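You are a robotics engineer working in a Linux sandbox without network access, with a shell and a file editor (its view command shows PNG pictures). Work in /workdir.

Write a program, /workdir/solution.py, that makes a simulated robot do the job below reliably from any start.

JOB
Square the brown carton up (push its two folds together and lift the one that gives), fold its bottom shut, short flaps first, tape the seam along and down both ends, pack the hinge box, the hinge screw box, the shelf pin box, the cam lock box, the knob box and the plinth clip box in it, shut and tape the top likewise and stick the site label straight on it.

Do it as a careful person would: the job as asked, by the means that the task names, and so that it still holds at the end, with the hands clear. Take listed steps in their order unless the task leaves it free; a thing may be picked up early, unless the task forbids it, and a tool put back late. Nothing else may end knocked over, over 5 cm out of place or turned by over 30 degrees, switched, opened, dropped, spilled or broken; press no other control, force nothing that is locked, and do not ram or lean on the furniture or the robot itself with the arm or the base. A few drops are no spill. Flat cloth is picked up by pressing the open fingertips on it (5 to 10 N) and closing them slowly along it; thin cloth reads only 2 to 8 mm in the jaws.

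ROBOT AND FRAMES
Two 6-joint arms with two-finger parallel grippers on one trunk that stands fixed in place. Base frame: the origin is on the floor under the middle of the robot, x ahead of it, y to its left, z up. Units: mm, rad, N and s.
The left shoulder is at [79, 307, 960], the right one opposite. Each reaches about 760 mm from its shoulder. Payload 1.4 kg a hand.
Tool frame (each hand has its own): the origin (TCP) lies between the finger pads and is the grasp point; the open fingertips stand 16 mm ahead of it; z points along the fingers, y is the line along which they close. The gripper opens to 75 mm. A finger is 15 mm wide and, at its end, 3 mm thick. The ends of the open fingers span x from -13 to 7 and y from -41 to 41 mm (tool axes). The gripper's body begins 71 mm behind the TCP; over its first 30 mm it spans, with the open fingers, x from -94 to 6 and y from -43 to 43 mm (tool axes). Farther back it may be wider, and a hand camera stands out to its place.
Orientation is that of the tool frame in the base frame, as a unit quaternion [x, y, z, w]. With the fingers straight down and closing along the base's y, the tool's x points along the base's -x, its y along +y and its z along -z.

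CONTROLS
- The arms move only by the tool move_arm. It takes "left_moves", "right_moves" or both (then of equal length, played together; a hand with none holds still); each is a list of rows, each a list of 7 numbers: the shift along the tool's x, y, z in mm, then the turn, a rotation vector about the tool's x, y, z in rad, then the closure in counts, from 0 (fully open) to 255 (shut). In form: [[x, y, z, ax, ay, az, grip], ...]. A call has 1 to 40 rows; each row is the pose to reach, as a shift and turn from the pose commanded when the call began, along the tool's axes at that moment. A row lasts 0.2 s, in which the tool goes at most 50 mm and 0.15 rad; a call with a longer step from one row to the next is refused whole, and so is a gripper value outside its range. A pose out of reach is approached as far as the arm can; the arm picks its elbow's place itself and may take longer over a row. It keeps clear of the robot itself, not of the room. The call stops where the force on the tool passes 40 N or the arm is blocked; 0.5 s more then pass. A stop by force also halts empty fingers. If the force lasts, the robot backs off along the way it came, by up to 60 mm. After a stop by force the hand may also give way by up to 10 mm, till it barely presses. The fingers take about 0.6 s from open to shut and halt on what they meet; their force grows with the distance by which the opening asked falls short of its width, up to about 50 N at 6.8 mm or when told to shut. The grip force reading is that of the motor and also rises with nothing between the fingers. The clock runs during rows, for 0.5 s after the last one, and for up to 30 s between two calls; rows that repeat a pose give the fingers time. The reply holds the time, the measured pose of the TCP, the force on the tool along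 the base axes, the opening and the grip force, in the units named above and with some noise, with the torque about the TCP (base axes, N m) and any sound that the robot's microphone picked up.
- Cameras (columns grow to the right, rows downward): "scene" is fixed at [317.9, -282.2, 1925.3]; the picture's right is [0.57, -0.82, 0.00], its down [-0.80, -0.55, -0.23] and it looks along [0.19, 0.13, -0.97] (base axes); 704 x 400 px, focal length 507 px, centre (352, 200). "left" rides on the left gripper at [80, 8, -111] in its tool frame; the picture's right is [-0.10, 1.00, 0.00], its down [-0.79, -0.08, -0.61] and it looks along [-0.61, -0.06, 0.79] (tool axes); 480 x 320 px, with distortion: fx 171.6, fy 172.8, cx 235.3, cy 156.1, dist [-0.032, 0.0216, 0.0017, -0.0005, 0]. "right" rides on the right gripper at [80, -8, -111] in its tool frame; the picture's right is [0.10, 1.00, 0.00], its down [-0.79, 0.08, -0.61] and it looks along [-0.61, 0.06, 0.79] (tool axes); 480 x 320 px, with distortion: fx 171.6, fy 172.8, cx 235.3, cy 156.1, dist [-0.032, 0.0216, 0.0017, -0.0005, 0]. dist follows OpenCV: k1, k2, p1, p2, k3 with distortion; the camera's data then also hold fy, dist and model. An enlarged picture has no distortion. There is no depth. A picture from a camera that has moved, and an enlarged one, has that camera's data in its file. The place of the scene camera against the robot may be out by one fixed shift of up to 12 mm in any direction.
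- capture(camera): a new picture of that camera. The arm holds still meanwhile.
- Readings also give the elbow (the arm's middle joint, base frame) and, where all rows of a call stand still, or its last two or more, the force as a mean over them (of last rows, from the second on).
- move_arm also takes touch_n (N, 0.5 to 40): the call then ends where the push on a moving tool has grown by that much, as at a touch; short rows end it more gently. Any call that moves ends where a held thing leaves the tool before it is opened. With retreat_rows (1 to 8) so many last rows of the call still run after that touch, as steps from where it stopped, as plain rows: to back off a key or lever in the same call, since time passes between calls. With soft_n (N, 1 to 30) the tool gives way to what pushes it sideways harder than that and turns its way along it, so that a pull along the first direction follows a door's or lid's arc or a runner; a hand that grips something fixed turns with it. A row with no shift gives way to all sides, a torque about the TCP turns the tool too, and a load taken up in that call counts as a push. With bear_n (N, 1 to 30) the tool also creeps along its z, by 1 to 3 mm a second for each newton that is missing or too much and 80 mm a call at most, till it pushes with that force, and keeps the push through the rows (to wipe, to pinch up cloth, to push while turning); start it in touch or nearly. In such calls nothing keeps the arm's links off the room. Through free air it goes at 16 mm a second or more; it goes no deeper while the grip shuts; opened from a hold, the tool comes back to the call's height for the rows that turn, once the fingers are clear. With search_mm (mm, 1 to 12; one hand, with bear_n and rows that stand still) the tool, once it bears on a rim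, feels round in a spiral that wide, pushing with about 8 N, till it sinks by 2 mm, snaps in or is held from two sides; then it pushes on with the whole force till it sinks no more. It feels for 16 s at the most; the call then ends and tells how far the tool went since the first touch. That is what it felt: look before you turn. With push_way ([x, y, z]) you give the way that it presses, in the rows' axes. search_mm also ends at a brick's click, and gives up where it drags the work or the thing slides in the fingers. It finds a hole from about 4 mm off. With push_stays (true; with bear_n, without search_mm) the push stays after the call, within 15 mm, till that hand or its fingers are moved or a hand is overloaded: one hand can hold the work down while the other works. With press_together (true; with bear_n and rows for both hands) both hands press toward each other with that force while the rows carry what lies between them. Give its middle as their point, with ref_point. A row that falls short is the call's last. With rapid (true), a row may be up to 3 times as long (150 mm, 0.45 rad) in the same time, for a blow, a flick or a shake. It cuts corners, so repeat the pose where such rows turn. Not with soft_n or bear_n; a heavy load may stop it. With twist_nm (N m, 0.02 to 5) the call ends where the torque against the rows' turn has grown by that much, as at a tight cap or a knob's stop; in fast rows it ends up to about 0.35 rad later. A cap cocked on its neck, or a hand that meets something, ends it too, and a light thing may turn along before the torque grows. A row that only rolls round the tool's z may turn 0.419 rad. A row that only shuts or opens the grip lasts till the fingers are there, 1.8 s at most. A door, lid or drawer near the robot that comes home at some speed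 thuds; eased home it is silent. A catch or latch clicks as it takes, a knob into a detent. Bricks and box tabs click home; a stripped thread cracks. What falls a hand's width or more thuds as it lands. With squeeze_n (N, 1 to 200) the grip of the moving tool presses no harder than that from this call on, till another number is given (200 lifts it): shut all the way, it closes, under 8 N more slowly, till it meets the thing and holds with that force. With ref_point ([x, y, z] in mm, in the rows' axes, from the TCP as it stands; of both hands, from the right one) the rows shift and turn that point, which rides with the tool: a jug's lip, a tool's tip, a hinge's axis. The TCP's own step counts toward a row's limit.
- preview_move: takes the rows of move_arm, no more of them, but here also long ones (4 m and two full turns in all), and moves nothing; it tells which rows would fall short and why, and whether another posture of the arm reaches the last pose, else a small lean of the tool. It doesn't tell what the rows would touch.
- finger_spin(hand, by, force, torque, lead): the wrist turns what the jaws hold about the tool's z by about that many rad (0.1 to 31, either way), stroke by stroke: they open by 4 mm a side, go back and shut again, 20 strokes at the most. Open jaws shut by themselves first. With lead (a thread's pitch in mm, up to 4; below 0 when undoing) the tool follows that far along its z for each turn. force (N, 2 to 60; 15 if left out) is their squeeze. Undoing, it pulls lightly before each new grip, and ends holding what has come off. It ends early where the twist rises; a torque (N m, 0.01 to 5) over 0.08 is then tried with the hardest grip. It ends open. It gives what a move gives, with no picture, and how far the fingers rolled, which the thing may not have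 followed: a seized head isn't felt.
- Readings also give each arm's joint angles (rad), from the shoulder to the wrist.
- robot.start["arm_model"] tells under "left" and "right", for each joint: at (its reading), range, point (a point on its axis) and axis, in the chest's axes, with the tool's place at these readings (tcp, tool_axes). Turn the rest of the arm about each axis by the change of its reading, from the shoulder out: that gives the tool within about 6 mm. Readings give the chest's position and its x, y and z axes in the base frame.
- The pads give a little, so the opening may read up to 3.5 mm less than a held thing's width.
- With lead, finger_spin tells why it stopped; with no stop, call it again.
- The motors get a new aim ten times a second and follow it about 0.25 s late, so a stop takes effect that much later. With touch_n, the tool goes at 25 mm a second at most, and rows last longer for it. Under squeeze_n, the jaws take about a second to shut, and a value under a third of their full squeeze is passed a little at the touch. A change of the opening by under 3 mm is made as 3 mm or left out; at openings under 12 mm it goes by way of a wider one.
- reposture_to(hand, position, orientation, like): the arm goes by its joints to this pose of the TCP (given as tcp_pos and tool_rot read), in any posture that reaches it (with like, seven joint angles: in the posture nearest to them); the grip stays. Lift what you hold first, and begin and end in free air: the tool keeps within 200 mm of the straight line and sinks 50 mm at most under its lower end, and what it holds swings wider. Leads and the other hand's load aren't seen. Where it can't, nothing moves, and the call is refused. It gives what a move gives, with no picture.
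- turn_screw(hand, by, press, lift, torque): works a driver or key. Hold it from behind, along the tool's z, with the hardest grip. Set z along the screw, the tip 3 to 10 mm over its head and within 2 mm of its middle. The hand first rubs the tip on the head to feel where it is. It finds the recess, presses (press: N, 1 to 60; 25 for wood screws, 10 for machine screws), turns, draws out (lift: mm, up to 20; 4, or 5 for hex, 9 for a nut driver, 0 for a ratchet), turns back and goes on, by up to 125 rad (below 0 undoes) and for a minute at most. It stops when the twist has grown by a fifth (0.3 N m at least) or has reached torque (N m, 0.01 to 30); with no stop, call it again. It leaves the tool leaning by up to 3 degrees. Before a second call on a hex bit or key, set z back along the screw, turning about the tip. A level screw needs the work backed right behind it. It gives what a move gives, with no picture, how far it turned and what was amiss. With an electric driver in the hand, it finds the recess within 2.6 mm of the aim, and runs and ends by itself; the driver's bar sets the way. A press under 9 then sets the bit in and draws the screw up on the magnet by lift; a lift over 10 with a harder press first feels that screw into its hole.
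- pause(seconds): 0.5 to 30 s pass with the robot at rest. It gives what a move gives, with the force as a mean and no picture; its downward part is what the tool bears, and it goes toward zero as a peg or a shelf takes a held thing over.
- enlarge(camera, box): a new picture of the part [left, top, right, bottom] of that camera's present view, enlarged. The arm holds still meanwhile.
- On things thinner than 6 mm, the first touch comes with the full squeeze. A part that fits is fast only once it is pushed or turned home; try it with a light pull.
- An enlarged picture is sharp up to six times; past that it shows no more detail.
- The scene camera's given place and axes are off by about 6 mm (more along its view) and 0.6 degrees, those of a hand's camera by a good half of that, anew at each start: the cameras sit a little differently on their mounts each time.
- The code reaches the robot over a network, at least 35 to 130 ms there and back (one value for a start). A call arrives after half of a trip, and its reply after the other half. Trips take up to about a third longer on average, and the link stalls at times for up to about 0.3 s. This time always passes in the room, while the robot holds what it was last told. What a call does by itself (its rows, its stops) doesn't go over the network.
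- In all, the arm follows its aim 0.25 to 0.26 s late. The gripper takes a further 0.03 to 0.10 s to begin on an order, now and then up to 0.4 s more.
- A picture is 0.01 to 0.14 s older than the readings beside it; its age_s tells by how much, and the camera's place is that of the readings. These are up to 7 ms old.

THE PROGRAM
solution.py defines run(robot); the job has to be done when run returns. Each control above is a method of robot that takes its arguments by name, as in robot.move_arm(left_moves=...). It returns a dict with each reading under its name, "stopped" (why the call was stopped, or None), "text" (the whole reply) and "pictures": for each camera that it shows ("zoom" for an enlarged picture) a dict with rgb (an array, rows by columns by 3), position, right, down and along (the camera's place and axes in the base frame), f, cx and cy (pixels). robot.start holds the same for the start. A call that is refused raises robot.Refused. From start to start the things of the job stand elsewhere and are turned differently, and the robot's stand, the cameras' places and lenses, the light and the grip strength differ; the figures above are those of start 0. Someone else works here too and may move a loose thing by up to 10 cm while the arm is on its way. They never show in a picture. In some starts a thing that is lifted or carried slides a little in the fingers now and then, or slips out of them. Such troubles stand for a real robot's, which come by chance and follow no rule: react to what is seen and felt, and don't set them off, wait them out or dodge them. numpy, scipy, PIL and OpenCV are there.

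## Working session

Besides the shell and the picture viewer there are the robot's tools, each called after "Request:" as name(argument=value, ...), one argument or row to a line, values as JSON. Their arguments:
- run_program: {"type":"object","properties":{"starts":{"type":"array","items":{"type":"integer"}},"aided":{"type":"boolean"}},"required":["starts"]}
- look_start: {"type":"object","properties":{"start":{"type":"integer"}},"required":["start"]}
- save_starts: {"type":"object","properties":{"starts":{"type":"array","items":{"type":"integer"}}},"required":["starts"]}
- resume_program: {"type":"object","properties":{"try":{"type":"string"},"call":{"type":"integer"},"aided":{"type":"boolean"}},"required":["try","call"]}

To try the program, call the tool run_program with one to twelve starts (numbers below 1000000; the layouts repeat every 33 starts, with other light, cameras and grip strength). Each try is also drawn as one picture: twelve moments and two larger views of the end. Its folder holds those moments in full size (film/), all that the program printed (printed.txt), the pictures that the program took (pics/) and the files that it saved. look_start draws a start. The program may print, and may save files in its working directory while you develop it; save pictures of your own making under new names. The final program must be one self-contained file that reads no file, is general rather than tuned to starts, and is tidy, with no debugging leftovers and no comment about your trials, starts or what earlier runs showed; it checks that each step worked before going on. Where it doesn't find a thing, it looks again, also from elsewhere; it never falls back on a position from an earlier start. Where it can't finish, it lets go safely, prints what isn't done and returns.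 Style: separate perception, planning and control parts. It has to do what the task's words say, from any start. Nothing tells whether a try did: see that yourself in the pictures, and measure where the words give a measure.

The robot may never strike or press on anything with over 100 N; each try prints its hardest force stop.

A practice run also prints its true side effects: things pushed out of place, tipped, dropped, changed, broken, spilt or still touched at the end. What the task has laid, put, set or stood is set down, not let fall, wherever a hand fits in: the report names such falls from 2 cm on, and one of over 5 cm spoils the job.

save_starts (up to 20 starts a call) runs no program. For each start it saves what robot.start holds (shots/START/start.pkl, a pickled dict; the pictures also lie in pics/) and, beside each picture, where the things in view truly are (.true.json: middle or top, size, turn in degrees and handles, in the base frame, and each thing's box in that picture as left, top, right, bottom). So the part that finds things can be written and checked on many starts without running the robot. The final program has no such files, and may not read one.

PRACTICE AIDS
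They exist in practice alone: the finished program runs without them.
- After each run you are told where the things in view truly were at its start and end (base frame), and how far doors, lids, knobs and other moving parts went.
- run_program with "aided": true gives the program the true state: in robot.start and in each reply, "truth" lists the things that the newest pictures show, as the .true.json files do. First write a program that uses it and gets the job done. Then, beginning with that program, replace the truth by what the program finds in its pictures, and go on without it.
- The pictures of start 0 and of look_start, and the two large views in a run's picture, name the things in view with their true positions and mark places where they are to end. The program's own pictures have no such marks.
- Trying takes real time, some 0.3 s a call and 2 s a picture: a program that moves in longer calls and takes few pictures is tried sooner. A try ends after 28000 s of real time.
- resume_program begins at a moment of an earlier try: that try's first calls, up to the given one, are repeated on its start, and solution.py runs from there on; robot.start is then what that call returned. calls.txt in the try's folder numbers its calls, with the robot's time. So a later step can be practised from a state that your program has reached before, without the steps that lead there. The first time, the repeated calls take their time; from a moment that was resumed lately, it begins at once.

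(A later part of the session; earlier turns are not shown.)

```bash
cd /workdir; ls -la dev dev/exp dev_old/exp; wc -l dev/*.py
```

```text
dev:
total 152
drwxr-xr-x 3 agent agent  4096 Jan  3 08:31 .
drwxr-xr-x 8 agent agent  4096 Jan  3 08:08 ..
-rw-r--r-- 1 agent agent  3744 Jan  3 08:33 a_geometry.py
-rw-r--r-- 1 agent agent  7193 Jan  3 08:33 b_arm.py
-rw-r--r-- 1 agent agent   519 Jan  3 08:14 build.py
-rw-r--r-- 1 agent agent  6764 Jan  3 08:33 c_space.py
-rw-r--r-- 1 agent agent 11322 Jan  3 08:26 d_vision.py
-rw-r--r-- 1 agent agent  3297 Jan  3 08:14 devtools.py
-rw-r--r-- 1 agent agent  2002 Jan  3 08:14 dry.py
-rw-r--r-- 1 agent agent 12919 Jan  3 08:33 e_things.py
-rw-r--r-- 1 agent agent   413 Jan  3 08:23 ed.py
drwxr-xr-x 2 agent agent  4096 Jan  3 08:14 exp
-rw-r--r-- 1 agent agent  5580 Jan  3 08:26 f_calibration.py
-rw-r--r-- 1 agent agent 16285 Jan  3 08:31 layouts.pkl
-rw-r--r-- 1 agent agent  7161 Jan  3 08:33 m_rig.py
-rw-r--r-- 1 agent agent  2214 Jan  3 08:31 mklay.py
-rw-r--r-- 1 agent agent  6071 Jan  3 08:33 n_lookout.py
-rw-r--r-- 1 agent agent  2769 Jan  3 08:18 off.py
-rw-r--r-- 1 agent agent  3405 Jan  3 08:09 s1.py
-rwxr-xr-x 1 agent agent   212 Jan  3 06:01 show.sh
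-rw-r--r-- 1 agent agent  1128 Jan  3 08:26 t.py
-rw-r--r-- 1 agent agent  1198 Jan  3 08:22 t2.py
-rw-r--r-- 1 agent agent  1934 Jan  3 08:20 t3.py
-rw-r--r-- 1 agent agent  1398 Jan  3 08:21 t4.py
-rw-r--r-- 1 agent agent   827 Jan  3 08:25 t5.py

dev/exp:
total 12
drwxr-xr-x 2 agent agent 4096 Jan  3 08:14 .
drwxr-xr-x 3 agent agent 4096 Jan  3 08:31 ..
-rw-r--r-- 1 agent agent  431 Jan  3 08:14 k2.py

dev_old/exp:
total 108
drwxr-xr-x 2 agent agent 4096 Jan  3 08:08 .
drwxr-xr-x 3 agent agent 4096 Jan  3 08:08 ..
-rw-r--r-- 1 agent agent  848 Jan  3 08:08 e1.py
-rw-r--r-- 1 agent agent 1569 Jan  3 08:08 e2.py
-rw-r--r-- 1 agent agent 1689 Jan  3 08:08 e3.py
-rw-r--r-- 1 agent agent 1799 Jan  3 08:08 e4.py
-rw-r--r-- 1 agent agent 1627 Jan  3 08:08 e5.py
-rw-r--r-- 1 agent agent 2216 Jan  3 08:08 e6.py
-rw-r--r-- 1 agent agent 1783 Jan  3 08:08 e6b.py
-rw-r--r-- 1 agent agent 1219 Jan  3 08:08 e7.py
-rw-r--r-- 1 agent agent 3302 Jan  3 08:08 e8.py
-rw-r--r-- 1 agent agent 1859 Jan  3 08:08 e9.py
-rw-r--r-- 1 agent agent  389 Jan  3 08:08 f1.py
-rw-r--r-- 1 agent agent  585 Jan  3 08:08 f2.py
-rw-r--r-- 1 agent agent  382 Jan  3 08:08 f3.py
-rw-r--r-- 1 agent agent  974 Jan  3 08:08 f4.py
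-rw-r--r-- 1 agent agent  468 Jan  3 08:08 f5.py
-rw-r--r-- 1 agent agent 1547 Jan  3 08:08 g1.py
-rw-r--r-- 1 agent agent  857 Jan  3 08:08 g2.py
-rw-r--r-- 1 agent agent 1291 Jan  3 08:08 g3.py
-rw-r--r-- 1 agent agent 1971 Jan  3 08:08 g4.py
-rw-r--r-- 1 agent agent 1080 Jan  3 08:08 h1.py
-rw-r--r-- 1 agent agent 2127 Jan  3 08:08 k1.py
-rw-r--r-- 1 agent agent 1516 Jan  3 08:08 lib1.py
-rw-r--r-- 1 agent agent 3790 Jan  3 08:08 lib2.py
-rw-r--r-- 1 agent agent 1031 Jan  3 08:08 lib3.py
-rw-r--r-- 1 agent agent 2268 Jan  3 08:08 lib4.py
  129 dev/a_geometry.py
  138 dev/b_arm.py
   10 dev/build.py
  153 dev/c_space.py
  218 dev/d_vision.py
   67 dev/devtools.py
   29 dev/dry.py
  280 dev/e_things.py
    9 dev/ed.py
   94 dev/f_calibration.py
  148 dev/m_rig.py
   29 dev/mklay.py
  107 dev/n_lookout.py
   50 dev/off.py
   37 dev/s1.py
   18 dev/t.py
   20 dev/t2.py
   31 dev/t3.py
   18 dev/t4.py
   14 dev/t5.py
 1599 total
```

```bash
cd /workdir/dev; cat a_geometry.py b_arm.py c_space.py
```

```text
import collections
import contextlib
import copy
import functools
import itertools
import math
import re

import cv2
import numpy as np
from scipy import ndimage, spatial
from scipy.spatial.transform import Rotation

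# ======================================================================================
# Geometry (mm, rad)
# ======================================================================================

EX, EY, EZ = np.eye(3)
SIDES = ("left", "right")
DEG = math.pi / 180
OPEN, SHUT = 75.0, 0.0
TIP, TIP_CORNER, NO_FORCE = np.array([(0, 0, 16), (7, 0, 16), (0, 0, 0)], float)


class Trouble(Exception):
    """A step that could not be done or did not work."""


def vec(*values):
    return np.array(values, float)


def unit(v):
    v = np.asarray(v, float)
    return v / np.linalg.norm(v)


def turn(axis, angle):
    """Rotation matrix for an angle about an axis."""
    return spun(unit(axis) * angle)


def spun(vector):
    """Rotation matrix for a rotation vector."""
    return cv2.Rodrigues(np.asarray(vector, float))[0]


def rotvec(matrix):
    return Rotation.from_matrix(matrix).as_rotvec()


def wrap(angle, period=2 * math.pi):
    return (angle + period / 2) % period - period / 2


def other(side):
    return "left" if side == "right" else "right"


class Pose:
    """A rigid frame: origin p and axes R (columns)."""

    def __init__(self, p=(0, 0, 0), R=np.eye(3)):
        self.p = np.array(p, float)
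        self.R = np.array(R, float)

    @staticmethod
    def flat(x, y, z, yaw):
        return Pose((x, y, z), turn(EZ, yaw))

    @staticmethod
    def aimed(p, z, x):
        """Frame at p with the given z axis and its x axis as near to x as may be."""
        z = unit(z)
        x = unit(np.asarray(x, float) - z * np.dot(x, z))
        return Pose(p, np.column_stack([x, np.cross(z, x), z]))

    def __matmul__(self, thing):
        if isinstance(thing, Pose):
            return Pose(self.p + self.R @ thing.p, self.R @ thing.R)
        return np.asarray(thing, float) @ self.R.T + self.p

    def inv(self):
        return Pose(-self.R.T @ self.p, self.R.T)

    def moved(self, shift):
        """Shifted along the axes of the parent frame."""
        return Pose(self.p + np.asarray(shift, float), self.R)

    def stepped(self, shift):
        """Shifted along its own axes."""
        return Pose(self @ shift, self.R)

    def swung(self, point, axis, angle):
        """Turned about a line of the parent frame."""
        R = turn(axis, angle)
        return Pose(point + R @ (self.p - point), R @ self.R)

    def toward(self, goal, share):
        step = spun(rotvec(self.R.T @ goal.R) * share)
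        return Pose(self.p + (goal.p - self.p) * share, self.R @ step)

    def gap(self, goal):
        """Distance and angle to another frame."""
        return np.linalg.norm(goal.p - self.p), np.linalg.norm(rotvec(self.R.T @ goal.R))

    @property
    def yaw(self):
        return math.atan2(self.R[1, 0], self.R[0, 0])


def facing(point, heading, pitch, roll=0.0, lean=0.0, part=(0, 0, 0)):
    """The pose that brings a part of a hand to a point; the angles are in degrees.

    At pitch 90 the fingers point down, at roll 0 the camera is underneath, and the lean is a last
    turn about the x axis.
    """
    level = Pose.aimed(point, EX, -EZ).R @ turn(EZ, roll * DEG)
    axes = turn(EX, lean * DEG) @ turn(EZ, heading * DEG) @ turn(EY, pitch * DEG) @ level
    return Pose(point, axes).stepped(np.negative(part))


def ring(radius, count=12):
    angles = np.arange(count) * 2 * math.pi / count
    return radius * np.column_stack([np.cos(angles), np.sin(angles), np.zeros(count)])


def cuboid(low, high):
    return np.array(list(itertools.product(*zip(low, high))), float)


# A waypoint of a hand: its pose, its opening, and the force that a part of it exerts there.
Step = collections.namedtuple("Step", "pose opening force part", defaults=(None, NO_FORCE, TIP))

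# What a hand carries, in its tool frame: balls that cover it, its weight and its centre of mass.
Load = collections.namedtuple("Load", "balls weight balance", defaults=(np.zeros((0, 4)), 0.0, TIP))


class Arm:
    """An arm's kinematics, with the errors by which the real arm differs from its readings.

    The joints are swing, shoulder, elbow, pitch, yaw and roll. The errors are a small turn and
    shift of each joint's frame and of the camera's seat; the joints also sag and have some play.
    """

    SHOULDER_OUT, UPPER_ARM, FOREARM, FOREARM_RISE, WRIST_LINK = 20.0, 264.0, 245.0, 60.0, 74.0
    LINKS = np.array([(0, 0, 0), (SHOULDER_OUT, 0, 0), (0, 0, UPPER_ARM), (FOREARM, 0, FOREARM_RISE),
                      (WRIST_LINK, 0, 0), (0, 0, 0)])
    AXES = np.array([EZ, EY, EY, EY, EZ, EX])
    WRIST_TO_TCP = vec(44.0, 0.0, 166.3)
    TOOL = Pose.aimed((0, 0, 0), EX, -EZ).stepped(WRIST_TO_TCP)
    LOW = vec(-2.58, -1.535, 0.035, -1.535, -1.535, -2.059)
    HIGH = vec(2.58, 2.059, 3.054, 1.535, 1.535, 2.059)
    USUAL = vec(0.0, 0.2, 1.9, 0.4, 0.0, 0.0)
    STIFFNESS = vec(80, 80, 80, 10, 10, 10) * 1000.0
    SAG, PLAY = vec(0, 0.3, 0, 1.1, 0, 0) * DEG / 300, vec(0, 0.1, 0.25, 0.2, 0.25, 0.15) * DEG
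    ERROR_SPREAD = np.ravel(np.array([(0.3, 0.7, 0.5, 7, 3, 2), (0.1, 0.4, 0.1, 0.5, 0.5, 3), (0.1, 0.3, 0.1, 0.5, 0.5, 1),
                                      (0.1, 2.0, 0.1, 1.5, 0.5, 0.5), (0.2, 0.6, 2.0, 1.5, 0.5, 0.5),
                                      (2.5, 0.3, 0.8, 3, 0.5, 0.5), (0.25, 0.25, 0.25, 3, 2.5, 2.5)]) * np.repeat((DEG, 1), 3))

    def __init__(self, side):
        self.side = side
        self.base = vec(60, 300 if side == "left" else -300, 960)
        self.errors = np.zeros(len(self.ERROR_SPREAD))
        self.offsets = np.zeros(6)

    def set_errors(self, errors):
        self.errors = errors
        self.offsets = self.joints(self.real_chain(self.USUAL)[1]) - self.USUAL

    def joints(self, tool):
        """The joint angles of the ideal arm for a tool pose; None if it is too far."""
        wrist = tool @ -self.WRIST_TO_TCP - self.base
        swing = math.atan2(wrist[1], wrist[0])
        c, s = math.cos(swing), math.sin(swing)
        local = np.array([[c, s, 0], [-s, c, 0], [0, 0, 1]]) @ tool.R
        yaw = math.asin(max(-1.0, min(1.0, local[1, 2])))
        pitch = math.atan2(-local[2, 2], local[0, 2])
        up = vec(math.sin(pitch), 0, math.cos(pitch))
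        roll = math.atan2(up @ local[:, 1], -up @ local[:, 0])
        out = math.hypot(wrist[0], wrist[1]) - self.SHOULDER_OUT - self.WRIST_LINK * math.cos(pitch)
        high = wrist[2] + self.WRIST_LINK * math.sin(pitch)
        fore, reach = math.hypot(self.FOREARM, self.FOREARM_RISE), math.hypot(out, high)
        cos_bend = (reach ** 2 - self.UPPER_ARM ** 2 - fore ** 2) / (2 * self.UPPER_ARM * fore)
        if abs(cos_bend) >= 1:
            return None
        bend = math.acos(cos_bend)
        shoulder = math.atan2(out, high) - math.atan2(fore * math.sin(bend), self.UPPER_ARM + fore * cos_bend)
        elbow = bend + math.atan2(self.FOREARM_RISE, self.FOREARM)
        return vec(swing, shoulder, elbow, pitch - shoulder - elbow + math.pi / 2, yaw, roll)

    def room(self, tool):
        """How far (rad) the tightest joint is from its end; below zero if the pose can't be had."""
        q = self.joints(tool)
        if q is None:
            return -1.0
        read = q - self.offsets
        stretch = min(q[2], read[2]) - math.atan2(self.FOREARM_RISE, self.FOREARM) - 0.25
        return min((read - self.LOW).min(), (self.HIGH - read).min(), stretch, math.pi / 2 - 0.03 - abs(q[4]))

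    def chain(self, q, errors=None):
        """The frames of the six joints, and the tool's pose."""
        frame, frames = Pose(self.base), []
        for k, angle in enumerate(q - vec(0, 0, math.pi / 2, 0, 0, 0)):
            link = Pose(self.LINKS[k], spun(self.AXES[k] * angle))
            frame = frame @ (link if errors is None else displaced(link, errors[6 * k:6 * k + 6]))
            frames.append(frame)
        return frames, frame @ self.TOOL

    def lines(self, frames):
        """A point and the direction of each joint's axis."""
        return np.array([f.p for f in frames]), np.array([f.R @ axis for f, axis in zip(frames, self.AXES)])

    def real_chain(self, q):
        frames, tool = self.chain(q)
        points, axes = self.lines(frames)
        levers = -np.cross(axes, tool @ (-40, 0, -110) - points)[:, 2]
        return self.chain(q + self.SAG * levers + self.PLAY * np.tanh(levers / 10), self.errors)

    def real(self, read):
        """Where the tool is when it is read at this pose."""
        q = self.joints(read)
        return read if q is None else self.real_chain(q)[1]

    def reading(self, tool):
        """The pose to command so that the tool really gets to this one."""
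        read = self.chain(self.joints(tool) - self.offsets)[1]
        for _ in range(2):
            read = tool @ self.real(read).inv() @ read
        return read

    def camera(self, read, told):
        """The real pose of the hand's camera, and the twist of it that each error makes."""
        frames, tool = self.real_chain(self.joints(read))
        camera = tool @ displaced(read.inv() @ told, self.errors[36:])
        pairs = zip(frames + [camera], [Pose()] + frames[:-1] + [tool])
        return camera, np.vstack([frame_twists(Pose(frame.p, parent.R)) for frame, parent in pairs])

    def levers(self, tool, part):
        """The torque on each joint for a unit force of a part of the hand along each axis."""
        points, axes = self.lines(self.chain(self.joints(tool))[0])
        return np.cross(axes, tool @ part - points)

    def aim(self, step, load):
        """The pose to aim at so that the soft arm, with its load, stands at the step and exerts its force."""
        q = self.joints(step.pose)
        if q is None or not (load.weight or np.any(step.force)):
            return step.pose
        torques = self.levers(step.pose, step.part) @ step.force + self.levers(step.pose, load.balance)[:, 2] * load.weight
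        return self.chain(q + torques / self.STIFFNESS)[1]

    def push(self, tool, aim, part, load):
        """The force that a part of the hand exerts when the arm is held off its aim like this."""
        torques = (self.joints(aim) - self.joints(tool)) * self.STIFFNESS - self.levers(tool, load.balance)[:, 2] * load.weight
        trust = vec(1, 1, 1, 4, 4, 4)
        return np.linalg.lstsq(self.levers(tool, part) * trust[:, None], torques * trust, rcond=None)[0]


def frame_twists(frame):
    """Unit turns about a frame's axes and unit shifts along them, as twists about the origin."""
    axes = frame.R.T
    return np.block([[axes, np.cross(frame.p, axes)], [np.zeros((3, 3)), axes]])


def displaced(frame, error):
    """A frame turned about its origin and shifted by six small values along its parent's axes."""
    return Pose(frame.p + error[3:], spun(error[:3]) @ frame.R)


# ======================================================================================
# Planning: room for the arms, and ways through it
# ======================================================================================

class Block:
    """An obstacle in the shape of a box."""

    def __init__(self, frame, low, high):
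        self.pose, self.half = frame.stepped(np.add(low, high) / 2), np.subtract(high, low) / 2


FINGER_BALLS = np.array([(4, 13, 3), (-4, 13, 3), (3, -3, 4), (-22, -3, 4), (0, -22, 7), (-38, -22, 7),
                         (-4, -46, 12), (-35, -48, 14), (-60, -48, 13), (-84, -52, 11)], float)
HAND_BALLS = np.array([(-44, 0, -90, 32), (-44, 0, -125, 32), (-12, 24, -74, 19), (-12, -24, -74, 19),
                       (-77, 24, -74, 19), (-77, -24, -74, 19), (-80, 0, -88, 16),
                       (10, 0, -112, 12), (45, 0, -112, 12), (80, 0, -112, 21)], float)


def hand_balls(gap):
    """Balls (x, y, z, radius) that cover a hand, in its tool frame; the fingertips come first."""
    x, z, radius = np.repeat(FINGER_BALLS, 2, axis=0).T
    y = (gap / 2 + radius) * np.tile([1, -1], len(FINGER_BALLS))
    return np.vstack([np.column_stack([x, y, z, radius]), HAND_BALLS])


def placed(pose, balls):
    return np.column_stack([pose @ balls[:, :3], balls[:, 3]])


LINK_BALLS = ((1, np.array([(0, 0, 105, 42), (0, 0, 185, 42), (0, 0, 264, 50)])),
              (2, np.array([(37, 0, 60, 38), (86, 0, 60, 38), (135, 0, 60, 38), (191, 0, 60, 38), (245, 0, 60, 45)])),
              (3, np.array([(74, 0, 0, 40), (74, 0, 65, 42)])))


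def arm_balls(arm, q, hand):
    """Balls that cover an arm and what its hand is made of or holds, in the base frame."""
    frames, tool = arm.chain(q)
    return np.vstack([placed(tool, hand)] + [placed(frames[joint], balls) for joint, balls in LINK_BALLS])


def arm_parts(arm, q, tool, gap):
    """Groups of balls whose hulls hide what lies behind an arm; the fingers and the palm come first."""
    frames, hand = arm.chain(q)[0], placed(tool, hand_balls(gap))
    upper, fore, wrist = (placed(frames[joint], balls) for joint, balls in LINK_BALLS)
    return [hand[0:20:2], hand[1:20:2], hand[12:27], hand[27:], np.vstack([hand[20:22], wrist[:1]]),
            np.vstack([wrist, fore[-1:]]), np.vstack([fore, upper[-1:]]), np.vstack([upper, (*arm.base, 55)])]


def balls_at(points, radius):
    return np.column_stack([points, np.full(len(points), radius)])


class Obstacles:
    """Blocks and balls to keep clear of."""

    def __init__(self, blocks, balls=None):
        self.axes = np.array([block.pose.R for block in blocks])
        self.shifts = np.array([[block.pose.p @ block.pose.R] for block in blocks])
        self.halves, self.balls = np.array([[block.half] for block in blocks]), balls

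    def gaps(self, balls):
        """The distance of each ball from the nearest obstacle."""
        beyond = np.abs(balls[:, :3] @ self.axes - self.shifts) - self.halves
        gaps = (np.linalg.norm(np.maximum(beyond, 0), axis=-1) + np.minimum(beyond.max(-1), 0)).min(0)
        if self.balls is not None:
            gaps = np.minimum(gaps, (spatial.distance.cdist(balls[:, :3], self.balls[:, :3]) - self.balls[:, 3]).min(1))
        return gaps - balls[:, 3]


def plan_way(arm, start, goal, hand, obstacles, margin):
    """Tool poses along a free way by the joints; near its ends it may be as tight as they are."""
    ends = [arm.joints(start), arm.joints(goal)]
    if ends[0] is None or ends[1] is None:
        return None
    end_balls = [arm_balls(arm, q, hand) for q in ends]
    end_gaps = [obstacles.gaps(balls) for balls in end_balls]

    def steps(a, b):
        return np.linspace(a, b, 2 + int(np.abs((b - a) * vec(1, 1, 0.9, 0.6, 0.5, 0.4)).max() / 0.04))[1:]

    def free(q):
        balls = arm_balls(arm, q, hand)
        wanted = min([margin] + [gaps.min() - 2 + 0.1 * np.abs(balls - near).max() for gaps, near in zip(end_gaps, end_balls)])
        return obstacles.gaps(balls).min() >= wanted

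    def open_between(a, b):
        line = steps(a, b)
        return all(free(line[k]) for k in sorted(range(len(line)), key=lambda k: k % 4))

    def candidates():
        for rise in (60, 130, 220):
            for pose in (start, goal):
                yield pose.moved(EZ * rise)
                yield pose.stepped((0, 0, -0.6 * rise)).moved(EZ * 0.5 * rise)
        chance = np.random.default_rng(0)
        for _ in range(500):
            pose = start.toward(goal, np.clip(chance.uniform(-0.3, 1.3), 0, 1))
            spread = chance.uniform(0.2, 1)
            shift = (chance.normal(0, 110, 3) + EZ * chance.uniform(0, 300)) * spread
            yield Pose(pose.p + shift, spun(chance.normal(0, 0.5 * spread, 3)) @ pose.R)

    def search():
        if open_between(*ends):
            return ends
        trees = [[[ends[0]]], [[ends[1]]]]
        for pose in candidates():
            if arm.room(pose) < 0.03 or not free(arm.joints(pose)):
                continue
            q, joined = arm.joints(pose), []
            for tree in trees:
                nearest = sorted(tree[1:], key=lambda branch: np.abs(branch[-1] - q).max())[:3]
                branch = next((b for b in tree[:1] + nearest if open_between(b[-1], q)), None)
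                if branch is not None:
                    tree.append(branch + [q])
                    joined.append(branch)
            if len(joined) == 2:
                return joined[0] + [q] + joined[1][::-1]
        return None

    corners = search()
    if corners is None:
        return None
    return [arm.chain(q)[1] for a, b in zip(corners, corners[1:]) for q in steps(a, b)]


def ease(arm, steps, obstacles, load=Load()):
    """How comfortable these steps are: 1 with good room at the joints and round the arm, 0 with none."""
    score = 1.0
    for step in steps:
        score = min(score, arm.room(step.pose) / (12 * DEG))
        if score < 0:
            return score - 1
    for step in steps:
        balls = arm_balls(arm, arm.joints(step.pose), np.vstack([hand_balls(step.opening), load.balls]))
        wanted = np.clip(0.6 * balls[:, 3], 6, 25)
        score = min(score, (obstacles.gaps(balls) / wanted).min(), arm.room(arm.aim(step, load)) / (6 * DEG))
        if score < -1:
            return -1.0
    return score


def choose(options, ease_of, cost):
    """The option that is easiest, less its cost; and its ease."""
    best, best_value, best_ease = None, -math.inf, -math.inf
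    for option in sorted(options, key=cost):
        if 1 - cost(option) <= best_value:
            break
        found = ease_of(option)
        if found - cost(option) > best_value:
            best, best_value, best_ease = option, found - cost(option), found
    return best, best_ease
```

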